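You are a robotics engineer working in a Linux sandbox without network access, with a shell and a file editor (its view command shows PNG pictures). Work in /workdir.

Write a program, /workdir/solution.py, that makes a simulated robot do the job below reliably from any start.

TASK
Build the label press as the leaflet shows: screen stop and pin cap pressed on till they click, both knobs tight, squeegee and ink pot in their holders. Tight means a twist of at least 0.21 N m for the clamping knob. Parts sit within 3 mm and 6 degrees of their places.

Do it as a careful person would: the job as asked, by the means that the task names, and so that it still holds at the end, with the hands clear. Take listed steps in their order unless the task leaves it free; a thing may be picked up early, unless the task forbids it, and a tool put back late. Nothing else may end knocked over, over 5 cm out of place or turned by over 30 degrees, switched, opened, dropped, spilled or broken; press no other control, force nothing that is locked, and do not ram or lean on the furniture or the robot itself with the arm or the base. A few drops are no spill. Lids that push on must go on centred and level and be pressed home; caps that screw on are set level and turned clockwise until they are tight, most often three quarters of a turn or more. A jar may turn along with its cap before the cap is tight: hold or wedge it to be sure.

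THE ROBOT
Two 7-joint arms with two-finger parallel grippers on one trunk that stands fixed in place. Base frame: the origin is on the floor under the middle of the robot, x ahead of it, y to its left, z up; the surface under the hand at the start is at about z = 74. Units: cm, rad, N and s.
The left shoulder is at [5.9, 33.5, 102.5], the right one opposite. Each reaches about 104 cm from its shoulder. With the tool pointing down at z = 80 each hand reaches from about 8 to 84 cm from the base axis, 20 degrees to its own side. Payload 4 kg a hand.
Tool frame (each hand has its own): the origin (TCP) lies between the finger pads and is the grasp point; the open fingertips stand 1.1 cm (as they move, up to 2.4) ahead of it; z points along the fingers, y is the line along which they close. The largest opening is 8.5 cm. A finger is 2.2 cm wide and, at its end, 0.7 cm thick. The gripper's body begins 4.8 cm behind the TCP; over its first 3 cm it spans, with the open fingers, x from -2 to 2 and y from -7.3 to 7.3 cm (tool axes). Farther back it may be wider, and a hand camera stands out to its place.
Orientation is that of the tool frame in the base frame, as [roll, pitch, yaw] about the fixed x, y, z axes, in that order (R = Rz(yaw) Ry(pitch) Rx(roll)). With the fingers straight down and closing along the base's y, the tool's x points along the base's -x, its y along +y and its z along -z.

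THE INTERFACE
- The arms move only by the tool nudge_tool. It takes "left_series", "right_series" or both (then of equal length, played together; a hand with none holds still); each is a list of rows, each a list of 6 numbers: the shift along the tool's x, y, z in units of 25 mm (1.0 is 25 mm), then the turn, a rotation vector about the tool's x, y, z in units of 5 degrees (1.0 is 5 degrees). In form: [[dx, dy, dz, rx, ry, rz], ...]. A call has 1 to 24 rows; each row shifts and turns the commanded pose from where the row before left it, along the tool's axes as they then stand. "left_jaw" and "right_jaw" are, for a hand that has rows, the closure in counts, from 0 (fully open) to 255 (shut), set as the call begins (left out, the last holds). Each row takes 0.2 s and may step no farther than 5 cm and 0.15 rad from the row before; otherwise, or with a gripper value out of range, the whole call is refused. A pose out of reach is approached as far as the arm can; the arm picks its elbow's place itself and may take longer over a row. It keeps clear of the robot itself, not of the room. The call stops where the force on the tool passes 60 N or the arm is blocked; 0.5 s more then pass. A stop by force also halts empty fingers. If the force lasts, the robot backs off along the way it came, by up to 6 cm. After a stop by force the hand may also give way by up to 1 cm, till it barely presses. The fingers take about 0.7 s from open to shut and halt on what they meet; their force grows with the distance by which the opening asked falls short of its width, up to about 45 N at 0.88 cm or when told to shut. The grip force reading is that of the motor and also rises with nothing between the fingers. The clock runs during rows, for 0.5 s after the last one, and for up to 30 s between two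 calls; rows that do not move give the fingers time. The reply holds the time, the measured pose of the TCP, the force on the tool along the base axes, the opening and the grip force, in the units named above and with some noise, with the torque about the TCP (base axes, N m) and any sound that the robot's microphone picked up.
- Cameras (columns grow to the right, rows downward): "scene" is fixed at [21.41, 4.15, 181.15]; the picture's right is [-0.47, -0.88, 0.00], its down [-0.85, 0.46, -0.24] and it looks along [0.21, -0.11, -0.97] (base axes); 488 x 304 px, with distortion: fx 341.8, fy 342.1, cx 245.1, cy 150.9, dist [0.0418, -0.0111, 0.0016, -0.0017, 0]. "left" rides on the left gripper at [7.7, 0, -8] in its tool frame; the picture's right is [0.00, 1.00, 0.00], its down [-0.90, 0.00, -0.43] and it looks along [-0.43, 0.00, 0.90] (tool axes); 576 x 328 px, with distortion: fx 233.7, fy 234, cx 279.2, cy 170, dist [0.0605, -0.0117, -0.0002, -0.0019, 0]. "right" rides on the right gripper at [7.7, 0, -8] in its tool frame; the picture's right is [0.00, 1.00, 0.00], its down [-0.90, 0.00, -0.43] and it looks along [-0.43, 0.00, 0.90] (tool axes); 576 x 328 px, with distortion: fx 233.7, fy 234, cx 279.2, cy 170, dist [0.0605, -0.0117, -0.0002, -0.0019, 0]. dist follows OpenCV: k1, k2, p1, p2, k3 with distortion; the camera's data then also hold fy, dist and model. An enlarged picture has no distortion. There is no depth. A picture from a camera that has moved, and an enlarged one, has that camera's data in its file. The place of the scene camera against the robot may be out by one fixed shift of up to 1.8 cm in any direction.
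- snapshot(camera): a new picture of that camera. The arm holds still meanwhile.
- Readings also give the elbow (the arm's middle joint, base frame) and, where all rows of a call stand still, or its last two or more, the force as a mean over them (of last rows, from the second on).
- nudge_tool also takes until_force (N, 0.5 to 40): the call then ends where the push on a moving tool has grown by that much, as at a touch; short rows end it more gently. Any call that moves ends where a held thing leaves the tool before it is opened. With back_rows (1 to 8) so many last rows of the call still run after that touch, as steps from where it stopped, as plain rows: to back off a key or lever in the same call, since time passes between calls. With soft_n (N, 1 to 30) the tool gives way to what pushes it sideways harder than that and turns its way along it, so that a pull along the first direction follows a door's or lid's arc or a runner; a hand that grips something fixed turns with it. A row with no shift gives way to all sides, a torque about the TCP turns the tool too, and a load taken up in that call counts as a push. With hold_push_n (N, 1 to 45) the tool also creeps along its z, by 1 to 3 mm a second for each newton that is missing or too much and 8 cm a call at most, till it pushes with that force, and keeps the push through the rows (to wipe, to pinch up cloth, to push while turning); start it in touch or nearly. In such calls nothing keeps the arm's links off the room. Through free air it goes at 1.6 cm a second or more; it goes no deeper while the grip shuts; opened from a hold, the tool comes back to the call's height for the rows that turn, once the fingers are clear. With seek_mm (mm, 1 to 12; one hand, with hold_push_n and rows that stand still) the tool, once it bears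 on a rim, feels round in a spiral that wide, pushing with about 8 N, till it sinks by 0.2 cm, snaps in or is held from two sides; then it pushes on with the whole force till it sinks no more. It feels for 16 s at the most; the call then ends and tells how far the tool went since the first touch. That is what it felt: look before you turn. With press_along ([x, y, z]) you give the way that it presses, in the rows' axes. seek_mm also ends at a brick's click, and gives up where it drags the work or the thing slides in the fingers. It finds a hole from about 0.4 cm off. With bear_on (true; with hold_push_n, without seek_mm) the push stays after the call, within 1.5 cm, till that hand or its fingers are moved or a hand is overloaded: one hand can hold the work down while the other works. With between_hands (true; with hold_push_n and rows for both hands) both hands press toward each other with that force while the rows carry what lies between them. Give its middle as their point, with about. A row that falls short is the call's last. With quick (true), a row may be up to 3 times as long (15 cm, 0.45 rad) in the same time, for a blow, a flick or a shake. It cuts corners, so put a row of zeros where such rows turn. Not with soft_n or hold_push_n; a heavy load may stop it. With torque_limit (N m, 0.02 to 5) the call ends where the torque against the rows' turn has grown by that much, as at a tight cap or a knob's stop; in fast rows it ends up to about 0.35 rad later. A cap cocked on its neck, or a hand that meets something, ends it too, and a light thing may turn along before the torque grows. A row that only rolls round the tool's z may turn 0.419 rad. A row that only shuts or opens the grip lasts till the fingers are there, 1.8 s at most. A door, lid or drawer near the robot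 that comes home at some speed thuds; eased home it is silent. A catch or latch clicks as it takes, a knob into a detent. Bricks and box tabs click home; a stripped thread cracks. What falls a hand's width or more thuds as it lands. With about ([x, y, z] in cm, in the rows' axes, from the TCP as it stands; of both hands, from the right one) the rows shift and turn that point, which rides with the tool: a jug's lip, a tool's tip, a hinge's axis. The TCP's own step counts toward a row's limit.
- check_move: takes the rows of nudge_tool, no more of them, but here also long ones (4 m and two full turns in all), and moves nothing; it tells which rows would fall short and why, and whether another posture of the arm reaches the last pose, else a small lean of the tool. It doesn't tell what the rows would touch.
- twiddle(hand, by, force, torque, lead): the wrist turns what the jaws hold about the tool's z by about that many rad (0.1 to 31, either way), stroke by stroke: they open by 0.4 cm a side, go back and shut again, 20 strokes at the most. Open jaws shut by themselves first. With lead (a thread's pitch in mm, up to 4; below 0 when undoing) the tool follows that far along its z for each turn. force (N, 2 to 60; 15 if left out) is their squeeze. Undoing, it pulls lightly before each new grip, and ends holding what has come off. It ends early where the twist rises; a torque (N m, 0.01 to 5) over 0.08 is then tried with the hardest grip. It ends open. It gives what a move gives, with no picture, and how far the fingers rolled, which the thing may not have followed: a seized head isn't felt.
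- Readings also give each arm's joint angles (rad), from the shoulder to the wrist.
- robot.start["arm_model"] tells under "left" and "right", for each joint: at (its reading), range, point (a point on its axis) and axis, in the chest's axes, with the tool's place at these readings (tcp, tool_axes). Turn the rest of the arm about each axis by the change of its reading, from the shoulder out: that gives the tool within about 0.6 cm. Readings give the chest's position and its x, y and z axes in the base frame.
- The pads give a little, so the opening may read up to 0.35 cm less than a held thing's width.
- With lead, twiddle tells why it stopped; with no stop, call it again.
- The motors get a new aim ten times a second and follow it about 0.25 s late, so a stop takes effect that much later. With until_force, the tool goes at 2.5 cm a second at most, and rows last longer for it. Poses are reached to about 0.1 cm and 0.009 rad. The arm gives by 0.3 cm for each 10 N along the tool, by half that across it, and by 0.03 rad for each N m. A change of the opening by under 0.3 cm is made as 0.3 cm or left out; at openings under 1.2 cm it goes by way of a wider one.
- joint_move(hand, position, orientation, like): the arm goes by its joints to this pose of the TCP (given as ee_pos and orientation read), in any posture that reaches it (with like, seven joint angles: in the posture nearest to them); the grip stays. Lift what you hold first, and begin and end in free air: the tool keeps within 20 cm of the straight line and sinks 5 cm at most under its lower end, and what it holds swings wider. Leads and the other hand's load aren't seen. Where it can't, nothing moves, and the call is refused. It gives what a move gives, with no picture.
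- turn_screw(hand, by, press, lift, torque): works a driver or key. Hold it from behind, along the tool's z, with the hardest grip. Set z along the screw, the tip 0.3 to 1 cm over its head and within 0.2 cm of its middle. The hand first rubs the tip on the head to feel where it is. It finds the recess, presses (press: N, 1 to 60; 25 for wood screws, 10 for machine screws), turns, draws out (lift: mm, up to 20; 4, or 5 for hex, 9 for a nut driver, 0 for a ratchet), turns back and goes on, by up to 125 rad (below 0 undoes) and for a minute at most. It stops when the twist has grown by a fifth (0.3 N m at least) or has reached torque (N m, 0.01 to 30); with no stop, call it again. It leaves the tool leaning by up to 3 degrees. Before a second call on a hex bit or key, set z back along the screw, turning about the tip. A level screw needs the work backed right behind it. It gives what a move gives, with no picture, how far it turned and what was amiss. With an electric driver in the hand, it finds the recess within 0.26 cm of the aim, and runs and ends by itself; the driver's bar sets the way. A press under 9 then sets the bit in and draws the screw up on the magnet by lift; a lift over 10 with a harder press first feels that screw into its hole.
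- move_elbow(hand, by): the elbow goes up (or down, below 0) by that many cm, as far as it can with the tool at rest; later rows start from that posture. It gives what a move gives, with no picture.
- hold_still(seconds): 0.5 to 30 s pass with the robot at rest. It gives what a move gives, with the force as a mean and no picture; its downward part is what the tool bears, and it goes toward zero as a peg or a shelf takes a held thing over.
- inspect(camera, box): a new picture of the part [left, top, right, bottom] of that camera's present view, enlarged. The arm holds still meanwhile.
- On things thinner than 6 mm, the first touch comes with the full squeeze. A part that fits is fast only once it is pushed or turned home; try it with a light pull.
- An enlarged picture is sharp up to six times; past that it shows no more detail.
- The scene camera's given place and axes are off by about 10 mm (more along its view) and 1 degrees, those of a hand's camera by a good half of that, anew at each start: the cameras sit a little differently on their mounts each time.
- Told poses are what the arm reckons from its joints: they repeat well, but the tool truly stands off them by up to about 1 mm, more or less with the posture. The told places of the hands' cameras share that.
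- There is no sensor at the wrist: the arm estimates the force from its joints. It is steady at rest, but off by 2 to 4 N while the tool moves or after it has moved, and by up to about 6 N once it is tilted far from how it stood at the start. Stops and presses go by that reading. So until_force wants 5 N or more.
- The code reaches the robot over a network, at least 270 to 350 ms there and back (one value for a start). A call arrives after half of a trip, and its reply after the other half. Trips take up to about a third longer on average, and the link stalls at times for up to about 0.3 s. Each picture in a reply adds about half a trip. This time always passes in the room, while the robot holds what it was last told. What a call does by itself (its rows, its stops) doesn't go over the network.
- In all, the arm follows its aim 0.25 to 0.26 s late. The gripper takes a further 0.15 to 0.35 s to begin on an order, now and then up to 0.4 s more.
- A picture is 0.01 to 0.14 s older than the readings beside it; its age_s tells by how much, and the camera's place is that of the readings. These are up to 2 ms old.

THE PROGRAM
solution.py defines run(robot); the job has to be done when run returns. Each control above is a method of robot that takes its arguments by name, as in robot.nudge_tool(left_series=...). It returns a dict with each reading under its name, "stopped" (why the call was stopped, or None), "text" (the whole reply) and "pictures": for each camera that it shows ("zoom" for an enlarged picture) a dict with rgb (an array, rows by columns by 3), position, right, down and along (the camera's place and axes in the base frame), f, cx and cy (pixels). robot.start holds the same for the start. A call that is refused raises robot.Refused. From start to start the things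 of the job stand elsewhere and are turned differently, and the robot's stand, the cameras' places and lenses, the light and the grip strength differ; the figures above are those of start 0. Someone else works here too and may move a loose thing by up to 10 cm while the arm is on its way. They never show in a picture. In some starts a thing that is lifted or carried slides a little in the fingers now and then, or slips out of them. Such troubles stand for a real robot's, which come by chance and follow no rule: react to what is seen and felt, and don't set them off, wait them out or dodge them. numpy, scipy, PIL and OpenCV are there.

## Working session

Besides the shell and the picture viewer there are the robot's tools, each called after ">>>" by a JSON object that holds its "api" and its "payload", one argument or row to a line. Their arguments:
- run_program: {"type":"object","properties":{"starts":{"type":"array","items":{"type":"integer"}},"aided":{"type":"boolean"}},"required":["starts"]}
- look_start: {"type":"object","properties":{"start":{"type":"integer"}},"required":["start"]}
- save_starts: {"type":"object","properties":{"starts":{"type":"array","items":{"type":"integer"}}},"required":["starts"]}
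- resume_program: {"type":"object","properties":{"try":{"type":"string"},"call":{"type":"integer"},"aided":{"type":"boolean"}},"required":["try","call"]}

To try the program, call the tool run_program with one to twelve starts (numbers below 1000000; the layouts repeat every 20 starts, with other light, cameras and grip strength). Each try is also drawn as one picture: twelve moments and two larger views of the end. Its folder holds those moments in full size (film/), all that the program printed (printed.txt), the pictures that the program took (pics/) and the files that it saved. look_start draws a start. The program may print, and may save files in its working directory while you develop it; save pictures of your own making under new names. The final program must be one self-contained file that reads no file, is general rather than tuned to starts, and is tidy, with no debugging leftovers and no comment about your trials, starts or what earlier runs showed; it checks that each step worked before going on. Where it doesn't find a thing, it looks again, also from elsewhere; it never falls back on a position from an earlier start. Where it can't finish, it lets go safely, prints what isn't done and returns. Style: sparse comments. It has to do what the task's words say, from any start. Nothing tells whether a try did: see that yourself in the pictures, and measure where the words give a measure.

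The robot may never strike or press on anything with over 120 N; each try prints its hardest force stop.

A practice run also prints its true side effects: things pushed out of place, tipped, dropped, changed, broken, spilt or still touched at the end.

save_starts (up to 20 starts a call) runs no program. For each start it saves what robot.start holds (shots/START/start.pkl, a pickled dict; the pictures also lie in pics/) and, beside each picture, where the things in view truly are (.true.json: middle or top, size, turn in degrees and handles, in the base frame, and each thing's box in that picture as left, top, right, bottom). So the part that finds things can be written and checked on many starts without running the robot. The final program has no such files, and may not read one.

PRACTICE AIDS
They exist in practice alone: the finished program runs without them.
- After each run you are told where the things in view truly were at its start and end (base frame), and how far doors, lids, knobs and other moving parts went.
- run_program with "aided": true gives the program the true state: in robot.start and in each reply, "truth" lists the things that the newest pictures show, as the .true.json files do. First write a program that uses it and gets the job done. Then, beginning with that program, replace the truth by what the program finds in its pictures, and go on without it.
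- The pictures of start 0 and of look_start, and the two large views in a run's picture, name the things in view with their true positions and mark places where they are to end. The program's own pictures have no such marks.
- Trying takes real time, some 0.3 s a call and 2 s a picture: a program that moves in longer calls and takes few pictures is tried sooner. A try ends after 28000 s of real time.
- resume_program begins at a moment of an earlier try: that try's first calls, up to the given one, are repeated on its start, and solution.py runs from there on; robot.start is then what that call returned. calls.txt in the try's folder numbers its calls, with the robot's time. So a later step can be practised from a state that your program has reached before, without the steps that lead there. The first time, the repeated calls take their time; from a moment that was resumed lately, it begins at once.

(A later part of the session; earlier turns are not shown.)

```bash
cd /workdir && cat src/a_geom.py src/b_models.py; cat tr.sh seg.sh /tmp/hd.py dev/rec.py dev/drop.py
```

```text
"""Builds the label press with two arms and their hand cameras. Units: cm, rad, N."""
import copy
import functools
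import itertools
import math

import cv2
import numpy as np
from scipy import ndimage
from scipy.spatial import ConvexHull, cKDTree
from scipy.spatial.transform import Rotation

X, Y, Z = np.eye(3)
DOWN = np.diag([-1.0, 1.0, -1.0])
TABLE = 74.0
rad = math.radians


# ---------------------------------------------------------------- geometry

def rot(v):
    return cv2.Rodrigues(np.array(v, float))[0]


def rotvec(R):
    return Rotation.from_matrix(R).as_rotvec()


def unit(v):
    v = np.asarray(v, float)
    return v / np.maximum(np.linalg.norm(v, axis=-1, keepdims=True), 1e-12)


def norm(v):
    return float(np.linalg.norm(v))


def wrap(a):
    return (a + math.pi) % (2 * math.pi) - math.pi


def frame(p=(0, 0, 0), R=None):
    T = np.eye(4)
    T[:3, 3] = p
    if R is not None:
        T[:3, :3] = R
    return T


def spin(v):
    return frame(R=rot(v))


def inv(T):
    return frame(-T[:3, :3].T @ T[:3, 3], T[:3, :3].T)


def apply(T, P):
    return np.asarray(P, float) @ T[:3, :3].T + T[:3, 3]


def shifted(T, d):
    return frame(T[:3, 3] + d, T[:3, :3])


def nudged(T, d):
    """T shifted by d[:3] and turned by d[3:] about its own origin, in the outer axes."""
    return frame(T[:3, 3] + d[:3], rot(d[3:]) @ T[:3, :3])


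def gap(A, B):
    """The six numbers that nudge A onto B."""
    return np.r_[B[:3, 3] - A[:3, 3], rotvec(B[:3, :3] @ A[:3, :3].T)]


def heading(T):
    return math.atan2(T[1, 0], T[0, 0])


def upright(up):
    """A turn that brings this direction to the vertical."""
    axis = np.cross(up, Z)
    return rot((unit(axis) if norm(axis) > 1e-6 else X) * math.atan2(norm(axis), up[2]))


def circle(r, n=32, at=(0, 0), phase=0.0):
    a = phase + np.arange(n) * 2 * math.pi / n
    return np.c_[np.cos(a), np.sin(a)] * r + at


def oblong(w, d, r=0.0, at=(0, 0)):
    pts = []
    for k, (sx, sy) in enumerate(((1, 1), (-1, 1), (-1, -1), (1, -1))):
        for a in np.linspace(0, math.pi / 2, 6 if r else 1) + k * math.pi / 2:
            pts.append((sx * (w / 2 - r) + r * math.cos(a), sy * (d / 2 - r) + r * math.sin(a)))
    return np.array(pts) + at


def hull_planes(P):
    eq = ConvexHull(P).equations
    return eq[np.unique(eq.round(4), axis=0, return_index=True)[1]]


def beyond(edges, P):
    """How far the points lie outside a convex outline on the level."""
    return (P[..., :2] @ edges[:, :2].T + edges[:, 2]).max(-1)


class Shape:
    """Convex solids, and points along the edges that a camera can see on them."""

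    def __init__(self, pitch=0.25):
        self.pitch, self.solids, self.rows = pitch, [], []

    def edge(self, a, b, n1, n2, sharp, weight):
        n = max(1, round(norm(b - a) / self.pitch))
        w = weight * min(1.0, norm(b - a) / self.pitch + 0.2)
        for s in (np.arange(n) + 0.5) / n:
            self.rows.append(np.r_[a + s * (b - a), unit(b - a), n1, n2, sharp, w])

    def prism(self, outline, z0, z1, T=np.eye(4), top=1.0, foot=1.0, side=1.0, solid=True, paint=None, taper=None):
        """The weights say how far each kind of edge is trusted; taper is the outline at the top."""
        upper = outline if taper is None else taper
        lo = apply(T, np.c_[outline, np.full(len(outline), z0)])
        hi = apply(T, np.c_[upper, np.full(len(outline), z1)])
        up = T[:3, 2]
        normals = unit(np.cross(np.roll(lo, -1, 0) - lo, hi - lo))
        for i, n in enumerate(normals):
            j = (i + 1) % len(lo)
            if top:
                self.edge(hi[i], hi[j], n, up, top > 0, abs(top))
            if foot:
                self.edge(lo[i], lo[j], n, -up, foot > 0, abs(foot))
            if side:
                self.edge(lo[i], hi[i], n, normals[i - 1], side > 0 and n @ normals[i - 1] < 0.85, abs(side))
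        if solid:
            P = np.r_[lo, hi]
            self.solids.append((hull_planes(P), P, paint))
        return self

    def rim(self, outline, z, T=np.eye(4), face=1, weight=1.0):
        P = apply(T, np.c_[outline, np.full(len(outline), z)])
        for a, b in zip(P, np.roll(P, -1, 0)):
            self.edge(a, b, face * T[:3, 2], face * T[:3, 2], True, weight)
        return self

    def add(self, other, T):
        for row in other.rows:
            self.rows.append(np.r_[apply(T, row[:3]), (row[3:12].reshape(3, 3) @ T[:3, :3].T).ravel(), row[12:]])
        self.solids += [(hull_planes(apply(T, P)), apply(T, P), paint) for _, P, paint in other.solids]
        return self

    def done(self):
        rows = np.array(self.rows).reshape(-1, 14)
        self.P, self.tangent, self.n1, self.n2 = (rows[:, k:k + 3] for k in (0, 3, 6, 9))
        self.sharp, self.weight = rows[:, 12] > 0, rows[:, 13]
        paints = {paint for _, _, paint in self.solids if paint}
        self.paints = sorted(paints | {"metal"} if "steel" in paints else paints)
        self.corners = np.vstack([s[1] for s in self.solids])
        self.low, self.high = self.corners.min(0), self.corners.max(0)
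        self.mid = (self.low + self.high) / 2
        self.radius = float(np.linalg.norm(self.corners - self.mid, axis=1).max())
        return self

    def distance(self, P, limit):
        """How near the points P come to the shape, up to limit; below 0 if they are in it."""
        P = P[((P > self.low - limit) & (P < self.high + limit)).all(1)]
        for planes, corners, _ in self.solids if len(P) else ():
            Q = P[((P > corners.min(0) - max(limit, 0)) & (P < corners.max(0) + max(limit, 0))).all(1)]
            if len(Q):
                limit = min(limit, (Q @ planes[:, :3].T + planes[:, 3]).max(1).min())
        return limit

    def facing(self, eye):
        d = unit(eye - self.P)
        a, b = (d * self.n1).sum(1), (d * self.n2).sum(1)
        return np.flatnonzero(np.where(self.sharp, np.maximum(a, b) > 0.08, (a > 0) != (b > 0)))

    def outward(self, k, eye, ways):
        """For edge points on the outline, 1 where the way leads out of the shape and -1 where into it; else 0."""
        d = eye - self.P[k]
        outline = ((d * self.n1[k]).sum(1) > 0) != ((d * self.n2[k]).sum(1) > 0)
        return np.sign((ways * (self.n1[k] + self.n2[k])).sum(1)) * outline

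    def hides(self, P, eye, margin=-0.04):
        """Which of the points P this shape hides from the eye."""
        hidden = np.zeros(len(P), bool)
        ray = eye - P
        length2 = (ray * ray).sum(1)
        for planes, corners, _ in self.solids:
            mid = corners.mean(0)
            t = np.clip(((mid - P) * ray).sum(1) / length2, 0, 1)
            reach = np.linalg.norm(corners - mid, axis=1).max() + max(margin, 0)
            near = np.flatnonzero(~hidden & (np.linalg.norm(P + t[:, None] * ray - mid, axis=1) < reach))
            if len(near):
                a = P[near] @ planes[:, :3].T + planes[:, 3] - margin
                b = ray[near] @ planes[:, :3].T
                t = -a / np.where(np.abs(b) < 1e-9, 1e-9, b)
                hidden[near] = np.where(b < 0, t, 0).max(1, initial=0) < np.where(b < 0, 1, t).min(1, initial=1)
        return hidden


# ---------------------------------------------------------------- the parts
# Each part's frame has the axes that the base has once the part is fitted: x to the right, y to the back.

ALONG_X = frame(R=np.c_[Y, Z, X])
PLATE = 0.8
HINGE_Y, HINGE_Z = 10.5, 6.6


def base_shape():
    s = Shape(0.3).prism(oblong(22.96, 26.56, 1.2), 0, 0.75, foot=0, side=0, paint="teal")
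    sockets = [(oblong(3.82, 3.82, 0.45, (0, -3.2)), oblong(3.08, 3.08, 0, (0, -3.2)), 2.55),
               (oblong(2.46, 6.68, 0.35, (-9.3, -5)), oblong(1.88, 6.12, 0, (-9.3, -5)), 3.75),
               (circle(1.01, 24, (0, -10.7)), circle(0.62, 24, (0, -10.7)), 2.36),
               (circle(2.28, 32, (8.9, -5)), circle(1.99, 32, (8.9, -5)), 1.94)]
    sockets += [(oblong(2.25, 3.84, 0.35, (x, HINGE_Y)), oblong(1.68, 3.28, 0, (x, HINGE_Y)), 2.55) for x in (-5.35, 5.35)]
    for outer, inner, z in sockets:
        s.prism(outer, 0.75, z - 0.12, foot=0.3, top=0, side=0.5, paint="teal")
        s.rim(outer, z - 0.04, weight=0.5).rim(inner, z - 0.12)
    s.prism(oblong(5.96, 7.38, 0, (0, 8.59)), 0.75, 5.26, foot=0.3, paint="teal")
    s.prism(oblong(5.96, 0.38, 0, (0, 12.09)), 5.26, 6.62, foot=0.3, paint="teal")
    return s.prism(oblong(5.96, 0.28, 0, (0, 5.04)), 5.26, 5.6, foot=0, top=0.5, paint="teal").done()


def stop_shape():
    s = Shape(0.12).prism(circle(0.6, 24), 0.06, 1.6, top=0, foot=-1, side=0.6, paint="steel")
    s.prism(circle(0.95, 24), 1.6, 4.72, side=0.5, paint="steel")
    return s.prism(circle(0.95, 24), 4.72, 5.27, foot=0, top=-1.5, side=4, paint="black").done()


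def post_shape():
    s = Shape(0.15).prism(oblong(2.99, 2.99), 0.03, 3.97, top=0, foot=0.5, side=0.6, paint="steel")
    return s.rim(oblong(2.86, 2.86), 3.99).rim(oblong(2.86, 2.86), 0.01, face=-1).done()


def platen_shape():
    s = Shape(0.2).prism(oblong(5.6, 10.0, 0.8), 1.03, 1.98, paint="white")
    s.prism(oblong(3.8, 3.8, 0.4), 0.02, 1.03, top=0.5, foot=0.5, side=0.5, paint="black")
    return s.prism(oblong(2.2, 2.2), 0, 0.02, top=0, foot=0, side=0, paint="white").done()


def block_shape():
    arch = circle(1.6, 32, (0, 5.8))[:17]
    s = Shape(0.15).prism(np.r_[[[-1.6, 0], [1.6, 0]], arch], -0.8, 0.8, ALONG_X, paint="orange")
    for face in (1, -1):
        s.rim(circle(0.46, 20, (0, 5.8)), face * 0.8, ALONG_X, face)
    return s.done()


def head_shape():
    s = Shape(0.2).prism(oblong(8.94, 5.18, 0, (0, -2.59)), 0, 0.8, foot=0.3, paint="metal")
    s.prism(circle(1.3, 32, (0, 1.3)), -4.47, 4.47, ALONG_X, paint="metal")
    for side in (1, -1):
        s.rim(circle(0.4, 24, (0, 1.3)), side * 4.47, ALONG_X, side)
        s.prism(circle(0.26, 12, (3 * side, -3.5)), 0.8, 3.33, foot=0, top=-2, side=3, paint="metal")
    return s.done()


def pin_shape():
    s = Shape(0.15).prism(circle(0.39, 24), 0, 13.3, ALONG_X, foot=0, top=0, paint="metal")
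    s.prism(circle(0.39, 24), 13.3, 13.68, ALONG_X, foot=0, top=-1, side=0.5, paint="metal", taper=circle(0.3, 24))
    return s.prism(circle(1.14, 24), -1.9, 0, ALONG_X, side=2, paint="red").done()


def cap_shape():
    s = Shape(0.12).prism(circle(1.15, 6), 0.04, 2.16, ALONG_X, paint="red")
    s.rim(circle(0.42, 6), 0.12, ALONG_X, -1)
    return s.rim(circle(1.16, 6), 1.25, ALONG_X, weight=0.0).done()


def screen_shape():
    s = Shape(0.3).prism(oblong(11.96, 16.54, 1.62, (0, -1.7)), 0, 1.4, foot=0.3, solid=False)
    s.rim(oblong(8.8, 13.4, 0, (0, -1.7)), 1.4)
    for w, d, at in ((1.56, 13.4, (5.2, -1.7)), (1.56, 13.4, (-5.2, -1.7)), (10.8, 1.56, (0, 5.8)), (10.8, 1.56, (0, -9.2))):
        s.prism(oblong(w, d, 0, at), 0, 1.38, top=0, foot=0, side=0, paint="metal")
    s.prism(oblong(8.8, 13.4, 0, (0, -1.7)), 0.02, 0.08, top=0, foot=0, side=0, paint="pink")
    s.prism(oblong(9, 3.43, 0, (0, 8.285)), 0, 0.4, foot=0, side=0, paint="metal")
    for x in (3, -3):
        s.rim(circle(0.375, 20, (x, 8.6)), 0.4, weight=2)
    return s.done()


def bar_shape():
    s = Shape(0.15).prism(oblong(9, 2.2), 0, 1.1, foot=0.7, paint="blue")
    for x in (3, -3):
        s.rim(circle(0.37, 20, (x, 0)), 1.1).rim(circle(0.37, 20, (x, 0)), 0, face=-1)
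    return s.done()


def knob_shape():
    lobes = circle(1, 40) * (1.39 + 0.108 * np.cos(np.arange(40) * math.pi / 4))[:, None]
    s = Shape(0.15).prism(lobes, 1.07, 2.15, top=-1, paint="black")
    s.prism(lobes, 2.15, 2.3, taper=0.87 * lobes, foot=0, top=0.5, side=0, paint="black")
    s.prism(0.6 * lobes, 0.72, 1.07, taper=lobes, foot=0, top=0, side=0, paint="black")
    return s.prism(circle(0.68, 20), 0, 0.72, top=0, paint="brass").done()


def pot_shape():
    s = Shape(0.2).prism(circle(1.9), 0, 2.67, top=0, foot=0.5, paint="steel")
    return s.prism(circle(1.99), 2.67, 3.96, foot=0.2, paint="steel").done()


def squeegee_shape():
    s = Shape(0.15).prism(oblong(5.98, 4.6, 0.3, (0, 4.1)), -0.75, 0.75, ALONG_X, top=-0.5, foot=-0.5, side=-0.5, paint="wood")
    s.prism(oblong(5.4, 4.0, 0, (0, 4.1)), -0.9, 0.9, ALONG_X, top=0, foot=0, side=0, paint="wood")
    return s.prism(oblong(0.6, 6.0), 0, 1.8, paint="green").done()


def stand_shape():
    s = Shape(0.15).prism(oblong(3.2, 5.6, 0.8), 0, 0.4, foot=0.3, paint="white")
    s.prism(circle(1.04, 24), 0.4, 1.9, top=0, foot=0.3, paint="white")
    return s.rim(circle(1.04, 24), 2.02).rim(circle(0.64, 24), 1.9).done()


def cradle_shape():
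    s = Shape(0.2).prism(oblong(11.0, 3.4, 0.8), 0, 0.4, foot=0.3, paint="white")
    for x in (-3.6, 3.6):
        s.prism(oblong(0.8, 1.6, 0, (x, 0)), 0.4, 2.7, top=0, foot=0, side=0.3, paint="white")
    return s.done()


def leaflet_shape():
    board = frame(R=rot(-X * rad(28)))
    s = Shape(0.8).prism(oblong(42, 0.3, 0, (0, 0.15)), 0, 29.7, board)
    return s.prism(np.array([[0, 0], [19.3, 0], [11, 20]]), -21.4, 21.4, ALONG_X, top=0, foot=0, side=0).done()


def turns(axis, n):
    return [spin(axis * 2 * math.pi * k / n) for k in range(n)]


def either_way_up(alike, height):
    return alike + [frame((0, 0, height), rot(X * math.pi)) @ T for T in alike]


class Kind:
    """A sort of thing: its shape, the side that is up as it comes, the turns that leave it alike, where to grip it."""

    def __init__(self, name, shape, up=Z, alike=(np.eye(4),), pinches=(), spares=(), count=1):
        self.name, self.shape, self.alike, self.count = name, shape, np.array(alike), count
        self.pinches, self.spares = pinches, spares
        self.rests = [self.rest(up)]

    def rest(self, up):
        """The pose when it lies on the level z = 0 with its middle over the origin."""
        R = upright(np.array(up, float))
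        return frame([*-(R @ self.shape.mid)[:2], -(self.shape.corners @ R[2]).min()], R)

    def period(self, rest):
        up = rest[2, :3]
        return 2 * math.pi / sum(norm(S[:3, :3] @ up - up) < 0.02 for S in self.alike)

    def all_rests(self):
        """Every way that it can lie, the usual one first."""
        hulls = [ConvexHull(P) for _, P, _ in self.shape.solids]
        centre = np.average([h.points.mean(0) for h in hulls], 0, [h.volume for h in hulls])
        planes, ups = hull_planes(self.shape.corners), [self.rests[0][2, :3]]
        depth = -(planes[:, :3] @ centre + planes[:, 3])
        for k in depth.argsort():
            n = planes[k, :3]
            stable = (planes[:, :3] @ (centre + n * depth[k]) + planes[:, 3]).max() < 1e-3
            if stable and (self.alike[:, :3, :3] @ -n @ np.array(ups).T).max() < math.cos(rad(20)):
                ups.append(-n)
        return [self.rest(up) for up in ups]


# A pinch: its middle, the line along which the fingers close, its width, the most and least that the tips pass the middle.
# The second list holds spare pinches, which only serve to get a thing out of an awkward place.
BASE = Kind("base", base_shape())
STOP = Kind("screen stop", stop_shape(), X, turns(Z, 24), [((0, 0, 4.0), X, 1.9, 0.75, 0.0)],
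            [((0, 0, 2.5), X, 1.9, 0.75, 0.0), ((0, 0, 2.66), Z, 5.2, 0.7, 0.2)])
POST = Kind("platen post", post_shape(), Z, either_way_up(turns(Z, 4), 4.0), [((0, 0, 3.0), X, 3.0, 0.85, 0.1)],
            [((0, 0, 2.0), Z, 4.0, 0.5, -0.5)])
PLATEN = Kind("platen", platen_shape(), Z, turns(Z, 2), [((0, 0, 1.5), X, 5.6, 0.85, 0.1)],
              [((0, 3.0, 1.5), X, 5.6, 0.35, -0.15), ((0, 3.5, 1.5), Z, 1.0, 0.0, -1.0), ((0, 0, 0.5), Y, 3.8, 0.3, 0.3)])
BLOCK = Kind("hinge block", block_shape(), Z, turns(Z, 2), [((0, 0, 5.6), X, 1.6, 0.7, 0.2), ((0, 0, 4.8), Y, 3.2, 0.75, -0.25)],
             [((0, 0, z), axis, width, 0.5, 0.0) for z in (1.2, 3.2) for axis, width in ((X, 1.6), (Y, 3.2))], 2)
HEAD = Kind("press head", head_shape(), Z, [np.eye(4)], [((0, -3.5, 2.4), X, 6.5, 1.2, 0.7)],
            [((x, 0, 1.3), Z, 2.6, 0.8, 0.3) for x in (-3, 0, 3)] + [((0, -1.94, 0.9), Y, 6.5, 0.7, 0.45), ((0, -4, 0.4), Z, 0.8, 0.5, 0.0)])
PIN = Kind("hinge pin", pin_shape(), unit([-0.056, 0, 1]), turns(X, 24), [((-1.35, 0, 0), Y, 2.2, 1.0, 0.25)],
           [((x, 0, 0), Y, 0.8, 0.5, 0.25) for x in (2, 5, 8.5)])
CAP = Kind("pin cap", cap_shape(), Z, turns(X, 6), [((1.45, 0, 0), Y, 2.3, 0.8, 0.05), ((1.45, 0, 0), Z, 2.0, 0.8, 0.05)],
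           [((1.1, 0, 0), X, 2.1, 0.8, 0.05)])
SCREEN = Kind("screen", screen_shape(), Z, [np.eye(4)],
              [((0, 5.8, 0.9), Y, 1.6, 0.3, 0.3)] + [((x, -0.5, 0.9), X, 1.6, 0.6, 0.6) for x in (-5.2, 5.2)],
              [((0, -9.2, 0.9), Y, 1.6, 0.6, 0.6)] + [((x, y, 0.9), X, 1.6, 0.6, 0.6) for x in (-5.2, 5.2) for y in (-5, 3)])
BAR = Kind("clamp bar", bar_shape(), Z, either_way_up(turns(Z, 2), 1.1),
           [((0, 0, 0.55), Y, 2.2, 0.3, 0.05), ((0, 0, 0.55), Z, 1.1, 0.8, 0.05)],
           [((3, 0, 0.55), Y, 2.2, 0.3, 0.05), ((3, 0, 0.55), Z, 1.1, 0.8, 0.05)])
KNOB = Kind("knob", knob_shape(), Z, turns(Z, 5), [((0, 0, 1.65), X, 3.0, 0.5, 0.0)], [((0, 0, 1.15), Z, 2.3, 0.6, 0.1)], 2)
POT = Kind("ink pot", pot_shape(), Z, turns(Z, 24), [((0, 0, 3.0), X, 4.0, 1.2, 0.45)],
           [((0, 0, 1.8), X, 3.8, 0.75, 0.25), ((0, 0, 2.0), Z, 4.0, 0.5, -0.25)])
SQUEEGEE = Kind("squeegee", squeegee_shape(), X, turns(Z, 2), [((0, 0, 5.0), Y, 6.0, 0.7, -0.55)],
                [((0, 0, 3.0), Y, 6.0, 0.6, 0.1), ((0, 0, 3.2), Z, 6.4, 0.6, 0.1), ((0, 0, 4.2), X, 1.7, 0.0, -1.0)])
STAND = Kind("stand", stand_shape(), Z, turns(Z, 2))
CRADLE = Kind("cradle", cradle_shape(), Z, turns(Z, 2))
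LEAFLET = Kind("leaflet", leaflet_shape())
END_FOR_END = frame([2.2, 0, 0], rot(Z * math.pi))
PIN_IN_CRADLE = frame([-5.15, 0, 2.4])
FULL_CRADLE = Kind("pin in its cradle", Shape().add(CRADLE.shape, np.eye(4)).add(PIN.shape, PIN_IN_CRADLE).done())
PARTS = STOP, POST, PLATEN, BLOCK, HEAD, PIN, CAP, SCREEN, BAR, KNOB, POT, SQUEEGEE


class Thing:
    def __init__(self, kind, T):
        self.kind, self.name, self.shape, self.T = kind, kind.name, kind.shape, T
        self.fitted, self.cradled, self.doubtful, self.quality = False, False, False, 0.0

    @property
    def mid(self):
        return apply(self.T, self.shape.mid)

    @property
    def corners(self):
        return apply(self.T, self.shape.corners)
#!/bin/bash
# tr.sh run [grep -v pattern]
cat /workdir/runs/$1*/trace.txt | grep -v "insp \|snap \(left\|right\)\|check \(left\|right\)" | cut -c1-${2:-260}
#!/bin/bash
# seg.sh run 'from-regex' 'to-regex' [width]
./tr.sh $1 ${4:-200} | awk -v a="$2" -v b="$3" '$0~a&&!d{f=1} f&&$0~b&&$0!~a{f=0;d=1} f' | grep -v "joint\|move_"
exec(open('dev/env.py').read())
exec(open('dev/rec.py').read().split("_print=print")[0].replace("open('trace.txt','w')","sys.stdout"))
class FakeRobot: pass
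def state(run,n=None):
    fs=sorted(glob.glob(f'runs/{run}/state_*.pkl'),key=lambda f:int(f.split('_')[-1][:-4]))
    return _peek(FakeRobot(),fs[-1] if n is None else f'runs/{run}/state_{n}.pkl')
def why(job,pl,W,extra=0.7):
    for hand in job.hands:
        i,j,tools=pl.candidates(W[-1]); moves=[T@inv(W[-1]) for T in W]
        if not len(tools): print('no candidates'); return
        st=np.array([pl.strain(hand,m@tools) for m in moves]); ok=np.flatnonzero(np.isfinite(st.max(0)))
        print(hand.name,len(tools),np.isfinite(st).sum(1),len(ok))
        for m in moves:
            D={t.name:np.array([t.shape.distance(apply(inv(t.T)@m@tools[k],np.vstack(hand_points(round(pl.widths[j[k]]+extra,1)))),2) for k in ok]) for t in job.things if t is not pl.thing and norm(t.mid-m[:3,3]-W[-1][:3,3])<40}
            print('   ',[(n,int((d<0.3).sum()),round(float(d.max()),1)) for n,d in D.items() if (d<0.3).any()])
def marked(run,kind,near=None):
    M=_pickle.load(open(f'runs/{run}/marks.pkl','rb'))
    for k in sorted(M,reverse=True):
        for n,T,fit in M[k]['things']:
            if n==kind.name and not fit and (near is None or norm(apply(T,kind.shape.mid)[:2]-near)<3): return T
def posed(kind,mid,yaw,up):
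    up=unit(up); R=upright(up); R=rot(Z*(rad(yaw)-heading(frame(R=R))))@R
    return frame(np.array(mid)-R@kind.shape.mid,R)


# ---- development recorder
import pickle as _pickle, time as _time, traceback as _tb
np.set_printoptions(precision=3,suppress=True,linewidth=200)
_trace=open('trace.txt','w'); _job=[None]; _rec=[None]
import re as _re
def note(*a):
    print(_re.sub(r' +',' ',_re.sub(r'np.float(64|32)\(([^)]*)\)|array',r'\2',' '.join(map(str,a)))),file=_trace,flush=True)
class Rec:
    def __init__(s,robot):
        s._r=robot; s.start=robot.start; s.Refused=robot.Refused; s.log=[('start',{},s._strip(robot.start))]; s.n=0; s.t0=_time.time(); s.wait=0; s.now=robot.start['t']; s.marks={}
    def _strip(s,rep):
        rep=dict(rep)
        rep['pictures']={c:{**p,'rgb':cv2.imencode('.png',p['rgb'])[1]} for c,p in rep.get('pictures',{}).items()}
        return rep
    def __getattr__(s,name):
        f=getattr(s._r,name)
        def g(**kw):
            t=_time.time()
            try: rep=f(**kw)
            except s.Refused as e:
                s.log.append((name,kw,str(e))); note('   # REFUSED',name,e); raise
            s.wait+=_time.time()-t
            s.n+=1; s.log.append((name,kw,s._strip(rep))); s.now=rep.get('t',s.now)
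            show(s.n,name,kw,rep)
            j=_job[0]
            if j is not None and name in('inspect','snapshot'):
                s.marks[len(s.log)-1]=dict(n=s.n,things=[(t.name,t.T.copy(),t.fitted) for t in j.things],fix={h.name:h.fix.copy() for h in j.hands},tint={h.name:h.tint for h in j.hands},offset={h.name:h.offset.copy() for h in j.hands},held={h.name:(h.held.name,h.grip.copy()) for h in j.hands if h.held},mount={h.name:h.mount for h in j.hands},level=j.level,top=j.top)
            return rep
        return g
    def save(s):
        _pickle.dump(s.log,open('log.pkl','wb')); _pickle.dump(s.marks,open('marks.pkl','wb')); print('# real %.0f s, waiting %.0f s; robot %.0f s'%(_time.time()-s.t0,s.wait,s.now))
def show(n,name,kw,rep):
    if name=='check_move':
        if 'short' in rep['text']: note('   #',n,'check',rep['text'][:260])
        return
    if name in('inspect','snapshot'): note('   #',n,name[:4],kw.get('camera'),kw.get('box','')); return
    hs=[h for h in('left','right') if h+'_series' in kw or kw.get('hand')==h]
    o={k:(np.round(v,2).tolist() if not isinstance(v,(str,bool)) else v) for k,v in kw.items() if 'series' not in k and k not in('hand','like','position','orientation')}
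    known=('t:','left_','right_','chest','left joints','right joints')
    extra=[l for l in rep['text'].split('\n') if not l.startswith(known)]
    extra=[_re.sub(r'; the commanded pose now lies.*','',_re.sub(r'(left|right) joints allow.*','',l)).replace('the force on the tool changed by as much as was asked','TOUCH') for l in extra]
    note('   #',n,rep['t'],name[:5],*[f"{h[0]}{len(kw.get(h+'_series',[]))} {rep[h+'_ee_pos']} F{rep[h+'_force']} w{rep[h+'_opening']}" for h in hs],o or '',' | '.join(extra)[:400])
import os as _os
_named={}
def _names(robot):
    d={'robot':robot}
    for k,v in list(globals().items()):
        if isinstance(v,Kind): d['K'+k]=v; d['S'+k]=v.shape
        if isinstance(v,type) and v.__module__==Kind.__module__: d['C'+v.__name__]=v
    return d
class _P(_pickle.Pickler):
    def persistent_id(s,o): return s.ids.get(id(o))
class _U(_pickle.Unpickler):
    def persistent_load(s,k): return s.names[k]
def checkpoint(job):
    r=_rec[0]; note('CHECKPOINT',r.n)
    with open('state_%d.pkl'%r.n,'wb') as f:
        p=_P(f); p.ids={id(v):k for k,v in _names(job.robot).items()}
        firsts=[h.first for h in job.hands]
        for h in job.hands: h.first=None
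        p.dump(job)
        for h,v in zip(job.hands,firsts): h.first=v
def _peek(robot,path):
    u=_U(open(path,'rb')); u.names=_names(robot); return u.load()
def _load(robot,path):
    u=_U(open(path,'rb')); u.names=_names(robot); job=u.load(); job.state.update(robot.start); _job[0]=job
    
    for h in job.hands: h.mean=h.told; h.usual=getattr(h,'usual',np.zeros(3))
    job.upset=job.upset if isinstance(job.upset,dict) else {k:job.base.mid for k in job.upset}
    job.failures=getattr(job,"failures",[]); job.slid=getattr(job,"slid",0.0)
    for t in job.things: t.doubtful=getattr(t,"doubtful",False)
    job.snaps=getattr(job,'snaps',0); job.surveyed=getattr(job,'surveyed',True)
    fresh=seats()
    for a,b in zip(fresh,job.seats): a.thing=b.thing; a.done=getattr(b,"done",b.thing is not None)
    job.seats=fresh
    _rec[0].n=int(path.split('_')[-1][:-4]); return job
_print=print
def print(*a,**k):
    _print(*a,**k)
    if 'file' not in k: _print('PRINT',*a,file=_trace,flush=True)
_init=Scene.__init__
def _init2(s,robot):
    _init(s,robot); _job[0]=s
Scene.__init__=_init2
_run=run
def run(robot):
    r=_rec[0]=Rec(robot)
    global Job,real
    if 'RESUME' in globals() and robot.start['t']>0:
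        import glob
        def fits(f):
            try: j=_peek(r,f)
            except Exception: return False
            return all(norm(np.subtract(j.state[k],robot.start[k]))<0.08 for k in('left_ee_pos','right_ee_pos')) and abs(j.state['t']-robot.start['t'])<8
        path=next(f for f in sorted(glob.glob('/workdir/runs/*/state_*.pkl'),reverse=True) if fits(f)); note('RESUMED',path)
        job=_load(r,path); real=Job; Job=lambda robot:job
        if 'AFTER' in globals(): AFTER(job)
    try: _run(r)
    except Exception: print(_tb.format_exc())
    finally:
        try: _report(r)
        except Exception: print(_tb.format_exc())
        r.save()
_NAMES={'press base':BASE,'platen post':POST,'label platen':PLATEN,'hinge block':BLOCK,'press head':HEAD,'hinge pin':PIN,'printing screen':SCREEN,'clamp bar':BAR,'squeegee':SQUEEGEE,'white ink pot':POT,'pin cap':CAP,'screen stop':STOP,'clamping knob':KNOB,'leaflet':LEAFLET}
def _truth(rep):
    t=rep.get('truth'); t=t.get('things',t) if isinstance(t,dict) else t
    if isinstance(t,dict): t=sum((v['things'] if isinstance(v,dict) else v for v in t.values()),[])
    return t
def _report(r):
    j=_job[0]
    if not r.start.get('truth') or j.base is None: return
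    t=_truth(r.snapshot(camera='scene')); b=next(x for x in t if x['name']=='press base'); R=j.base.T[:3,:3]; out=[]; worst=0
    for s in j.seats:
        want=apply(s.place,s.kind.shape.mid)-(0,0,3.3)
        c=[((np.array(x['centre'])-b['centre'])@R-want,x) for x in t if _NAMES.get(x['name']) is s.kind]
        if not c: out.append(s.kind.name+' unseen'); continue
        d,x=min(c,key=lambda p:norm(p[0])); worst=max(worst,norm(d)); tilt=x['tilt']%90; tilt=min(tilt,90-tilt); dy=0 if s.free else (x['yaw']-b['yaw']+45)%90-45
        note('TRUE',s.kind.name,d.round(2),tilt,dy)
        if norm(d)>0.22 or tilt>3 or abs(dy)>3: out.append('%s %s t%d y%d'%(s.kind.name,d.round(2),tilt,dy))
    print('# worst %.2f'%worst,'; '.join(out))

_dropped=set()
_fetch=Handler.fetch
_LAY=[(50,-18),(37,-20),(49,-23),(55,-18),(44,-19),(34,-29),(38,-26),(42,-18),(36,-22),(38,-21),(39,-28),(46,-19),(45,-16),(48,-20),(40,-21),(40,-22),(42,-21),(41,-13),(44,-21),(38,-17)]
_lay=[]
def _fetch2(self,kind,way,finishers):
    plan=_fetch(self,kind,way,finishers)
    if not _lay: _lay.append(int(np.linalg.norm(np.array(_LAY)-_home[0][:2],axis=1).argmin()) if _home else 0)
    drops=DROP.get(_lay[0],()) if isinstance(DROP,dict) else DROP
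    rng=np.random.default_rng(int(abs(self.base.T[0,3])*1000)+PARTS.index(kind)+17*len(_dropped))
    if kind not in _dropped and kind.name in drops:
        _dropped.add(kind); hand=plan.hand
        spot=apply(self.base.T,(rng.uniform(-15,15),rng.uniform(-15,12),0))
        T=shifted(hand.T,np.r_[(spot-hand.load.mean(0))[:2],TABLE+9.8-hand.load[:,2].min()])
        try: hand.travel(T)
        except Dropped: raise
        except Trouble: pass
        note('DROP',kind.name,hand.load.mean(0).round(1))
        hand.set_jaw(OPEN); hand.set_jaw(0); hand.check()
    return plan
Handler.fetch=_fetch2
_add=Scene.add
def _add2(self,thing,views):
    out=_add(self,thing,views)
    t=_truth(self.state)
    if t and self.surveyed:
        c=[x for x in t if _NAMES.get(x['name']) is thing.kind]
        if c:
            x=min(c,key=lambda x:norm(x['centre']-thing.mid)); note('  truth',x['centre'],x['yaw'],x['tilt'],'err',(thing.mid-x['centre']).round(2))
    return out
Scene.add=_add2
_home=[]
_cw=Job.clear_way
def _cw2(self):
    _home.append(self.base.mid); return _cw(self)
Job.clear_way=_cw2
_hunt=Scene.hunt
def _hunt2(self,kind,spot,reach):
    if self.state['t']>3000: raise Lost('dev time limit: '+kind.name)
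    return _hunt(self,kind,spot,reach)
Scene.hunt=_hunt2
```

```bash
cd /workdir && ./seg.sh 026_start212 'clear way' 'plan screen stop' 230 | head -80
```

```text
clear way 3.0
 # 178 315.0 nudge l13 [45.6, -22.93, 86.74] F[2.4, -1.3, -1.7] w8.52 {'left_jaw': 0} 
 # 180 321.4 nudge l7 [27.11, 3.25, 106.95] F[2.8, -0.5, -3.3] w8.52 
 # 183 330.9 nudge l4 [45.63, -23.04, 87.12] F[1.6, -0.5, -0.1] w8.52 {'left_jaw': 0} 
register [-0.069 0.066 0.025 -0.002 -0.005 0. ] 0.68 439
 # 186 336.0 nudge l6 [45.55, -22.85, 78.89] F[1.5, -1.6, -2.0] w8.52 {'until_force': 9} 
 # 187 338.0 nudge l1 [45.52, -22.85, 78.95] F[1.7, -1.5, -2.4] w6.0 {'left_jaw': 255} 
 # 188 341.8 nudge l15 [43.48, -22.77, 78.97] F[17.6, 2.2, -5.0] w6.0 
 # 189 343.7 nudge l1 [43.49, -22.76, 78.97] F[2.0, -0.4, -1.8] w8.47 {'left_jaw': 0} 
 # 190 345.4 nudge l4 [42.08, -23.27, 86.97] F[1.4, -0.3, -2.0] w8.47 
 # 192 351.0 nudge l18 [34.06, 59.85, 105.9] F[2.3, 0.4, -2.9] w8.47 
 # 196 359.8 nudge r1 [39.08, -16.82, 107.82] F[2.1, -1.1, -1.8] w8.52 {'right_jaw': 0} 
base again [-0.04 0.33 0. -0. -0. -0.01] 0.71
clear way 0.75
 # 202 371.4 nudge r3 [43.51, -22.8, 87.03] F[1.9, -1.1, -1.3] w8.52 {'right_jaw': 0} 
register [-0.024 0.038 0.02 -0.002 0.001 0. ] 0.63 444
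 # 205 376.5 nudge r6 [43.42, -22.87, 79.02] F[1.5, 0.6, -1.7] w8.52 {'until_force': 9} 
 # 206 378.7 nudge r1 [43.52, -22.85, 79.06] F[4.4, 3.6, -1.1] w6.0 {'right_jaw': 255} 
 # 207 380.9 nudge r7 [43.26, -22.91, 79.07] F[15.1, 3.9, -2.3] w6.0 
 # 208 383.3 nudge r1 [43.24, -22.92, 79.07] F[3.2, 1.4, -2.4] w8.52 {'right_jaw': 0} 
 # 209 384.9 nudge r4 [42.57, -23.03, 87.06] F[1.5, 0.4, -1.0] w8.52 
 # 212 388.7 nudge r11 [38.8, -16.52, 107.81] F[1.0, 1.2, -1.7] w8.52 {'right_jaw': 0} 
base again [ 0.06 -0.04 0.01 -0. -0. -0.01] 0.71
clear way 0.25
 # 218 397.0 nudge r3 [43.35, -22.83, 87.07] F[0.2, 0.4, -1.0] w8.52 {'right_jaw': 0} 
register [ 0.003 0.013 0.032 -0.002 0.001 0. ] 0.63 444
 # 221 402.2 nudge r6 [43.31, -22.86, 79.01] F[2.0, 1.4, -1.3] w8.52 {'until_force': 9} 
 # 222 404.3 nudge r1 [43.26, -22.87, 79.05] F[0.5, 1.1, -1.4] w6.0 {'right_jaw': 255} 
 # 223 406.2 nudge r5 [43.25, -22.86, 79.04] F[9.5, 1.6, -0.6] w6.0 
 # 224 408.5 nudge r1 [43.24, -22.86, 79.04] F[1.9, 0.4, -0.8] w8.52 {'right_jaw': 0} 
 # 225 410.3 nudge r4 [42.79, -22.94, 87.03] F[1.8, 2.0, -1.5] w8.52 
 # 228 414.3 nudge r11 [38.8, -16.61, 107.76] F[1.1, 0.1, -1.2] w8.52 {'right_jaw': 0} 
base again [ 0.08 -0.01 -0. -0. -0. -0. ] 0.71
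CHECKPOINT 230
```

```bash
cd /workdir && grep -n "PRINT\|REFUSED" runs/026_start205/trace.txt | cut -c1-250 | head -20; for r in 026_start209 026_start212 025_start149; do echo $r; grep -n "PRINT\|REFUSED" runs/$r/trace.txt | cut -c1-250 | head -20; done
```

```text
70: # REFUSED joint_move it found no way there; nothing moved
141: # REFUSED joint_move it found no way there; nothing moved
142: # REFUSED joint_move it found no way there; nothing moved
144: # REFUSED joint_move it found no way there; nothing moved
145: # REFUSED joint_move it found no way there; nothing moved
146:PRINT the left arm can't get there
169: # REFUSED joint_move it found no way there; nothing moved
170: # REFUSED joint_move it found no way there; nothing moved
172: # REFUSED joint_move it found no way there; nothing moved
173: # REFUSED joint_move it found no way there; nothing moved
174:PRINT the left arm can't get there
262: # REFUSED joint_move it found no way there; nothing moved
447: # REFUSED joint_move it found no way there; nothing moved
448: # REFUSED joint_move it found no way there; nothing moved
450: # REFUSED joint_move it found no way there; nothing moved
451: # REFUSED joint_move it found no way there; nothing moved
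570: # REFUSED joint_move it found no way there; nothing moved
571: # REFUSED joint_move it found no way there; nothing moved
573: # REFUSED joint_move it found no way there; nothing moved
574: # REFUSED joint_move it found no way there; nothing moved
026_start209
70: # REFUSED joint_move it found no way there; nothing moved
159: # REFUSED joint_move it found no way there; nothing moved
161:PRINT the left arm can't get there
164: # REFUSED joint_move it found no way there; nothing moved
166:PRINT the left arm can't get there
183:PRINT the platen post slipped out of the fingers
226:PRINT the platen post slipped out of the fingers
238: # REFUSED joint_move it found no way there; nothing moved
239: # REFUSED joint_move it found no way there; nothing moved
241: # REFUSED joint_move it found no way there; nothing moved
242: # REFUSED joint_move it found no way there; nothing moved
750:PRINT the clamp bar does not go in
846:PRINT the clamp bar does not go in
1122:PRINT The press is built.
1137:PRINT # worst 0.20 platen unseen
1138:PRINT # real 3241 s, waiting 3136 s; robot 2015 s
026_start212
144: # REFUSED joint_move it found no way there; nothing moved
145: # REFUSED joint_move it found no way there; nothing moved
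354:PRINT the hinge block slipped out of the fingers
417: # REFUSED joint_move it found no way there; nothing moved
423:PRINT the left arm can't get there
450:PRINT the hinge block slipped out of the fingers
493:PRINT the left arm can't get there
496: # REFUSED joint_move it found no way there; nothing moved
497: # REFUSED joint_move it found no way there; nothing moved
499: # REFUSED joint_move it found no way there; nothing moved
500: # REFUSED joint_move it found no way there; nothing moved
604:PRINT the fingers have no room to fit the hinge pin
606:PRINT the fingers have no room to fit the hinge pin
608:PRINT the fingers have no room to fit the hinge pin
610:PRINT the fingers have no room to fit the hinge pin
612:PRINT the fingers have no room to fit the hinge pin
614:PRINT the fingers have no room to fit the hinge pin
616:PRINT the fingers have no room to fit the hinge pin
617:PRINT Stopping: the fingers have no room to fit the hinge pin
646:PRINT Not done: hinge pin, pin cap, screen, clamp bar, knob, knob, ink pot, squeegee
025_start149
7: # REFUSED joint_move it found no way there; nothing moved
67: # REFUSED joint_move it found no way there; nothing moved
154: # REFUSED joint_move it found no way there; nothing moved
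325:PRINT the press head slipped out of the fingers
337: # REFUSED joint_move it found no way there; nothing moved
338: # REFUSED joint_move it found no way there; nothing moved
340: # REFUSED joint_move it found no way there; nothing moved
341: # REFUSED joint_move it found no way there; nothing moved
363:PRINT no grasp suits the press head
379: # REFUSED joint_move it found no way there; nothing moved
380: # REFUSED joint_move it found no way there; nothing moved
382: # REFUSED joint_move it found no way there; nothing moved
383: # REFUSED joint_move it found no way there; nothing moved
515:PRINT the fingers missed the pin cap
683:PRINT the knob slipped out of the fingers
790: # REFUSED joint_move it found no way there; nothing moved
791: # REFUSED joint_move it found no way there; nothing moved
793: # REFUSED joint_move it found no way there; nothing moved
794: # REFUSED joint_move it found no way there; nothing moved
799:PRINT the left arm can't get there
```

```bash
cd /workdir && sed -n 128,200p runs/026_start205/trace.txt | cut -c1-330
```

```text
 # 156 310.9 nudge r6 [33.98, -59.9, 106.02] F[0.0, -1.4, 0.3] w8.53 
 # 157 315.9 joint l0 [32.81, -3.31, 100.92] F[-0.2, 0.2, 1.7] w8.53 
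 # 159 318.1 nudge l5 [32.86, -3.27, 83.8] F[0.6, -0.5, 1.3] w8.53 {'left_jaw': 0} 
 # 161 insp left [182, 79, 376, 190]
relook screen stop [-0.08 0.31 -0. -0. -0. 0.01] 0.53 0.83
 # 162 321.0 nudge l3 [32.8, -2.97, 79.81] F[-0.5, 0.3, 1.1] w4.33 {'left_jaw': 126} 
 # 163 323.1 nudge l1 [32.81, -2.98, 76.69] F[0.8, 0.8, 1.0] w4.33 {'until_force': 9} 
 # 164 324.6 nudge l1 [32.81, -2.99, 76.71] F[0.9, 0.7, 1.0] w1.88 {'left_jaw': 255} 
 # 165 326.1 nudge l3 [32.79, -2.96, 78.81] F[0.7, -0.2, -1.0] w1.88 
 # 166 327.6 nudge l3 [32.82, -2.93, 83.86] F[0.5, -0.6, 1.4] w1.88 
 # 167 insp left [201, 175, 357, 264]
regard screen stop (([-0.12, -0. , -0.04, 0. , -0. , 0. ]), 0.73, 0.99) (([-0.25, -0. , 0.12, 0. , -0. , 0. ]), 0.72, 0.96)
 # 168 330.2 nudge l4 [32.92, -2.96, 101.07] F[1.1, 0.6, 0.5] w1.88 
 # REFUSED joint_move it found no way there; nothing moved
 # REFUSED joint_move it found no way there; nothing moved
 # 169 332.7 nudge l3 [27.49, 4.4, 107.0] F[-0.2, -0.1, 0.5] w1.88 
 # REFUSED joint_move it found no way there; nothing moved
 # REFUSED joint_move it found no way there; nothing moved
PRINT the left arm can't get there
CHECKPOINT 169
 # 170 335.9 nudge l4 [27.5, 4.37, 111.04] F[-0.2, -0.2, -0.1] w1.88 {'until_force': 15} 
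 # 172 339.0 nudge l8 [30.44, -5.55, 79.54] F[0.3, 0.1, 0.5] w1.88 
 # 174 insp left [201, 177, 357, 266]
regard screen stop (([-0., -0., -0., 0., 0., 0.]), 0.73, 0.99) (([-0., -0., -0., 0., 0., 0.]), 0.72, 0.99)
 # 175 341.4 nudge l2 [30.35, -5.52, 77.48] F[0.9, 0.3, 0.3] w1.88 
 # 176 343.3 nudge l5 [30.39, -5.62, 76.71] F[0.9, 0.6, 6.6] w1.88 {'until_force': 6} 
 # 177 345.1 nudge l1 [30.39, -5.63, 76.71] F[1.4, -0.2, 2.2] w3.0 {'left_jaw': 164} 
 # 178 346.6 nudge l3 [30.4, -5.6, 78.43] F[-1.2, 1.3, 0.9] w3.0 
 # 179 347.9 nudge l2 [30.37, -5.53, 83.48] F[0.3, 0.3, 1.0] w3.0 
plan screen stop False [58 58] [72 64] [1.73 2.16]
 # 181 350.8 nudge l3 [30.37, -5.63, 83.61] F[0.6, -0.3, 1.7] w8.53 {'left_jaw': 0} 
 # 183 insp left [181, 81, 375, 192]
relook screen stop [ 0.46 -0.07 -0. -0. -0. -0. ] 0.54 0.85
 # 184 353.3 nudge l3 [30.84, -5.52, 79.74] F[1.8, -1.2, 0.8] w4.33 {'left_jaw': 126} 
 # 185 355.4 nudge l1 [30.81, -5.5, 76.7] F[1.0, 0.1, 0.9] w4.33 {'until_force': 9} 
 # 186 357.6 nudge l1 [30.8, -5.54, 76.69] F[1.0, 0.1, 1.3] w1.88 {'left_jaw': 255} 
 # 187 358.8 nudge l2 [30.82, -5.55, 78.67] F[1.4, 0.0, 0.9] w1.88 
 # 188 360.1 nudge l2 [30.83, -5.52, 83.7] F[0.8, 0.5, -0.2] w1.88 
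 # 189 insp left [201, 175, 357, 264]
regard screen stop (([-0.06, 0.01, -0.03, 0. , -0.02, 0. ]), 0.21, 0.47) (([ 0.13, -0.01, -0.44, 0. , 0.02, 0. ]), 0.7, 0.93)
 # 190 362.7 nudge l4 [30.84, -5.5, 101.1] F[0.2, -0.6, 0.5] w1.88 
 # REFUSED joint_move it found no way there; nothing moved
 # REFUSED joint_move it found no way there; nothing moved
 # 191 364.9 nudge l3 [25.45, 3.06, 106.99] F[0.5, -1.1, 0.6] w1.88 
 # REFUSED joint_move it found no way there; nothing moved
 # REFUSED joint_move it found no way there; nothing moved
PRINT the left arm can't get there
CHECKPOINT 191
 # 192 368.4 nudge l4 [25.42, 3.03, 110.99] F[0.2, -0.2, 0.7] w1.88 {'until_force': 15} 
 # 193 382.9 nudge l23 [25.49, 3.05, 78.67] F[0.3, -0.6, 1.8] w1.88 {'until_force': 6} stopped in row 23 (left hand): TOUCH
 # 194 384.4 nudge l1 [25.49, 3.06, 78.67] F[0.3, -0.2, 1.1] w3.08 {'left_jaw': 164} 
 # 195 385.9 nudge l3 [25.5, 3.07, 80.67] F[0.2, -0.4, 1.1] w3.08 
 # 196 387.4 nudge l3 [25.48, 3.06, 85.64] F[0.5, 0.2, -0.2] w3.08 
hint [25.1 5.1 77. ]
 # 199 392.7 nudge l13 [21.58, 5.13, 97.41] F[-1.5, 0.5, -0.2] w8.53 {'left_jaw': 0} 
 # 200 snap left 
 # 203 396.9 nudge l7 [23.12, 8.04, 100.23] F[-1.5, -0.1, -0.2] w8.53 {'left_jaw': 0} 
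 # 204 snap left 
 # 205 check left hand would fall short: row 2, 3 (row 2: the arm would meet the robot's body; short by 1.4 cm and 0.122 rad; no clear posture reaches the last pose from here; it does with the tool turned by [0.157, 0.035, 0.209] rad about the base axes)
 # 207 403.8 joint l0 [11.18, 4.14, 100.97] F[0.4, 1.5, -0.5] w8.53 
 # 209 405.3 nudge l1 [11.23, 4.12, 96.24] F[-1.9, 2.1, -0.9] w8.53 {'left_jaw': 0} 
 # 210 snap left 
 # 211 check left hand would fall short: row 2, 3, 4 (row 2: joint 4 at its end (1 is at the shoulder); short by 6.4 cm and 0.454 rad; another posture of the arm reaches the last pose)
 # 212 check left hand would fall short: row 4, 5, 6, 7, 8, 9, 10, 11, 12, 13, 14 (row 4: joint 4 at its end (1 is at the shoulder); short by 0.8 cm and 0.052 rad; another posture of the arm reaches the last pose)
 # 213 check left hand would fall short: row 1, 2, 3 (row 1: the arm would meet the robot's body; short by 1.0 cm and 0.035 rad; another posture of the arm reaches the last pose)
 # 215 411.9 nudge l14 [33.74, 16.76, 95.52] F[-1.1, 0.1, 0.8] w8.53 {'left_jaw': 0} 
 # 216 414.8 move_ l0 [33.77, 16.76, 95.62] F[-0.8, -0.5, 1.0] w8.53 {'by': 23.7} 
 # 217 snap left 
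places (([16.1, 5.1, 75.1]), 0.26) (([16.1, 22.5, 75.1]), 0.21) (([16.1, 17.1, 75.1]), 0.18) (([16.1, -3.3, 75.1]), 0.18)
 # 218 check left hand would fall short: row 2, 3, 4, 5 (row 2: joint 4 at its end (1 is at the shoulder); short by 2.7 cm and 0.209 rad; no clear posture reaches the last pose from here; it does with the tool turned by [-0.105, -0.192, -0.14] rad about the base axes)
 # 219 check left hand would fall short: row 2, 3, 4, 5 (row 2: joint 4 at its end (1 is at the shoulder); short by 0.8 cm and 0.052 rad; no clear posture reaches the last pose from here; it does with the tool turned by [-0.14, -0.175, -0.122] rad about the base axes)
 # 220 check left hand would fall short: row 2, 3, 4, 5 (row 2: joint 4 at its end (1 is at the shoulder); short by 1.9 cm and 0.14 rad; no clear posture reaches the last pose from here; it does with the tool turned by [-0.157, 0.105, -0.175] rad about the base axes)
 # 221 check left hand would fall short: row 5, 6 (row 5: the arm would meet the robot's body; short by 3.0 cm and 0.279 rad; no clear posture reaches the last pose from here; it does with the tool turned by [0.14, 0.07, 0.209] rad about the base axes)
```

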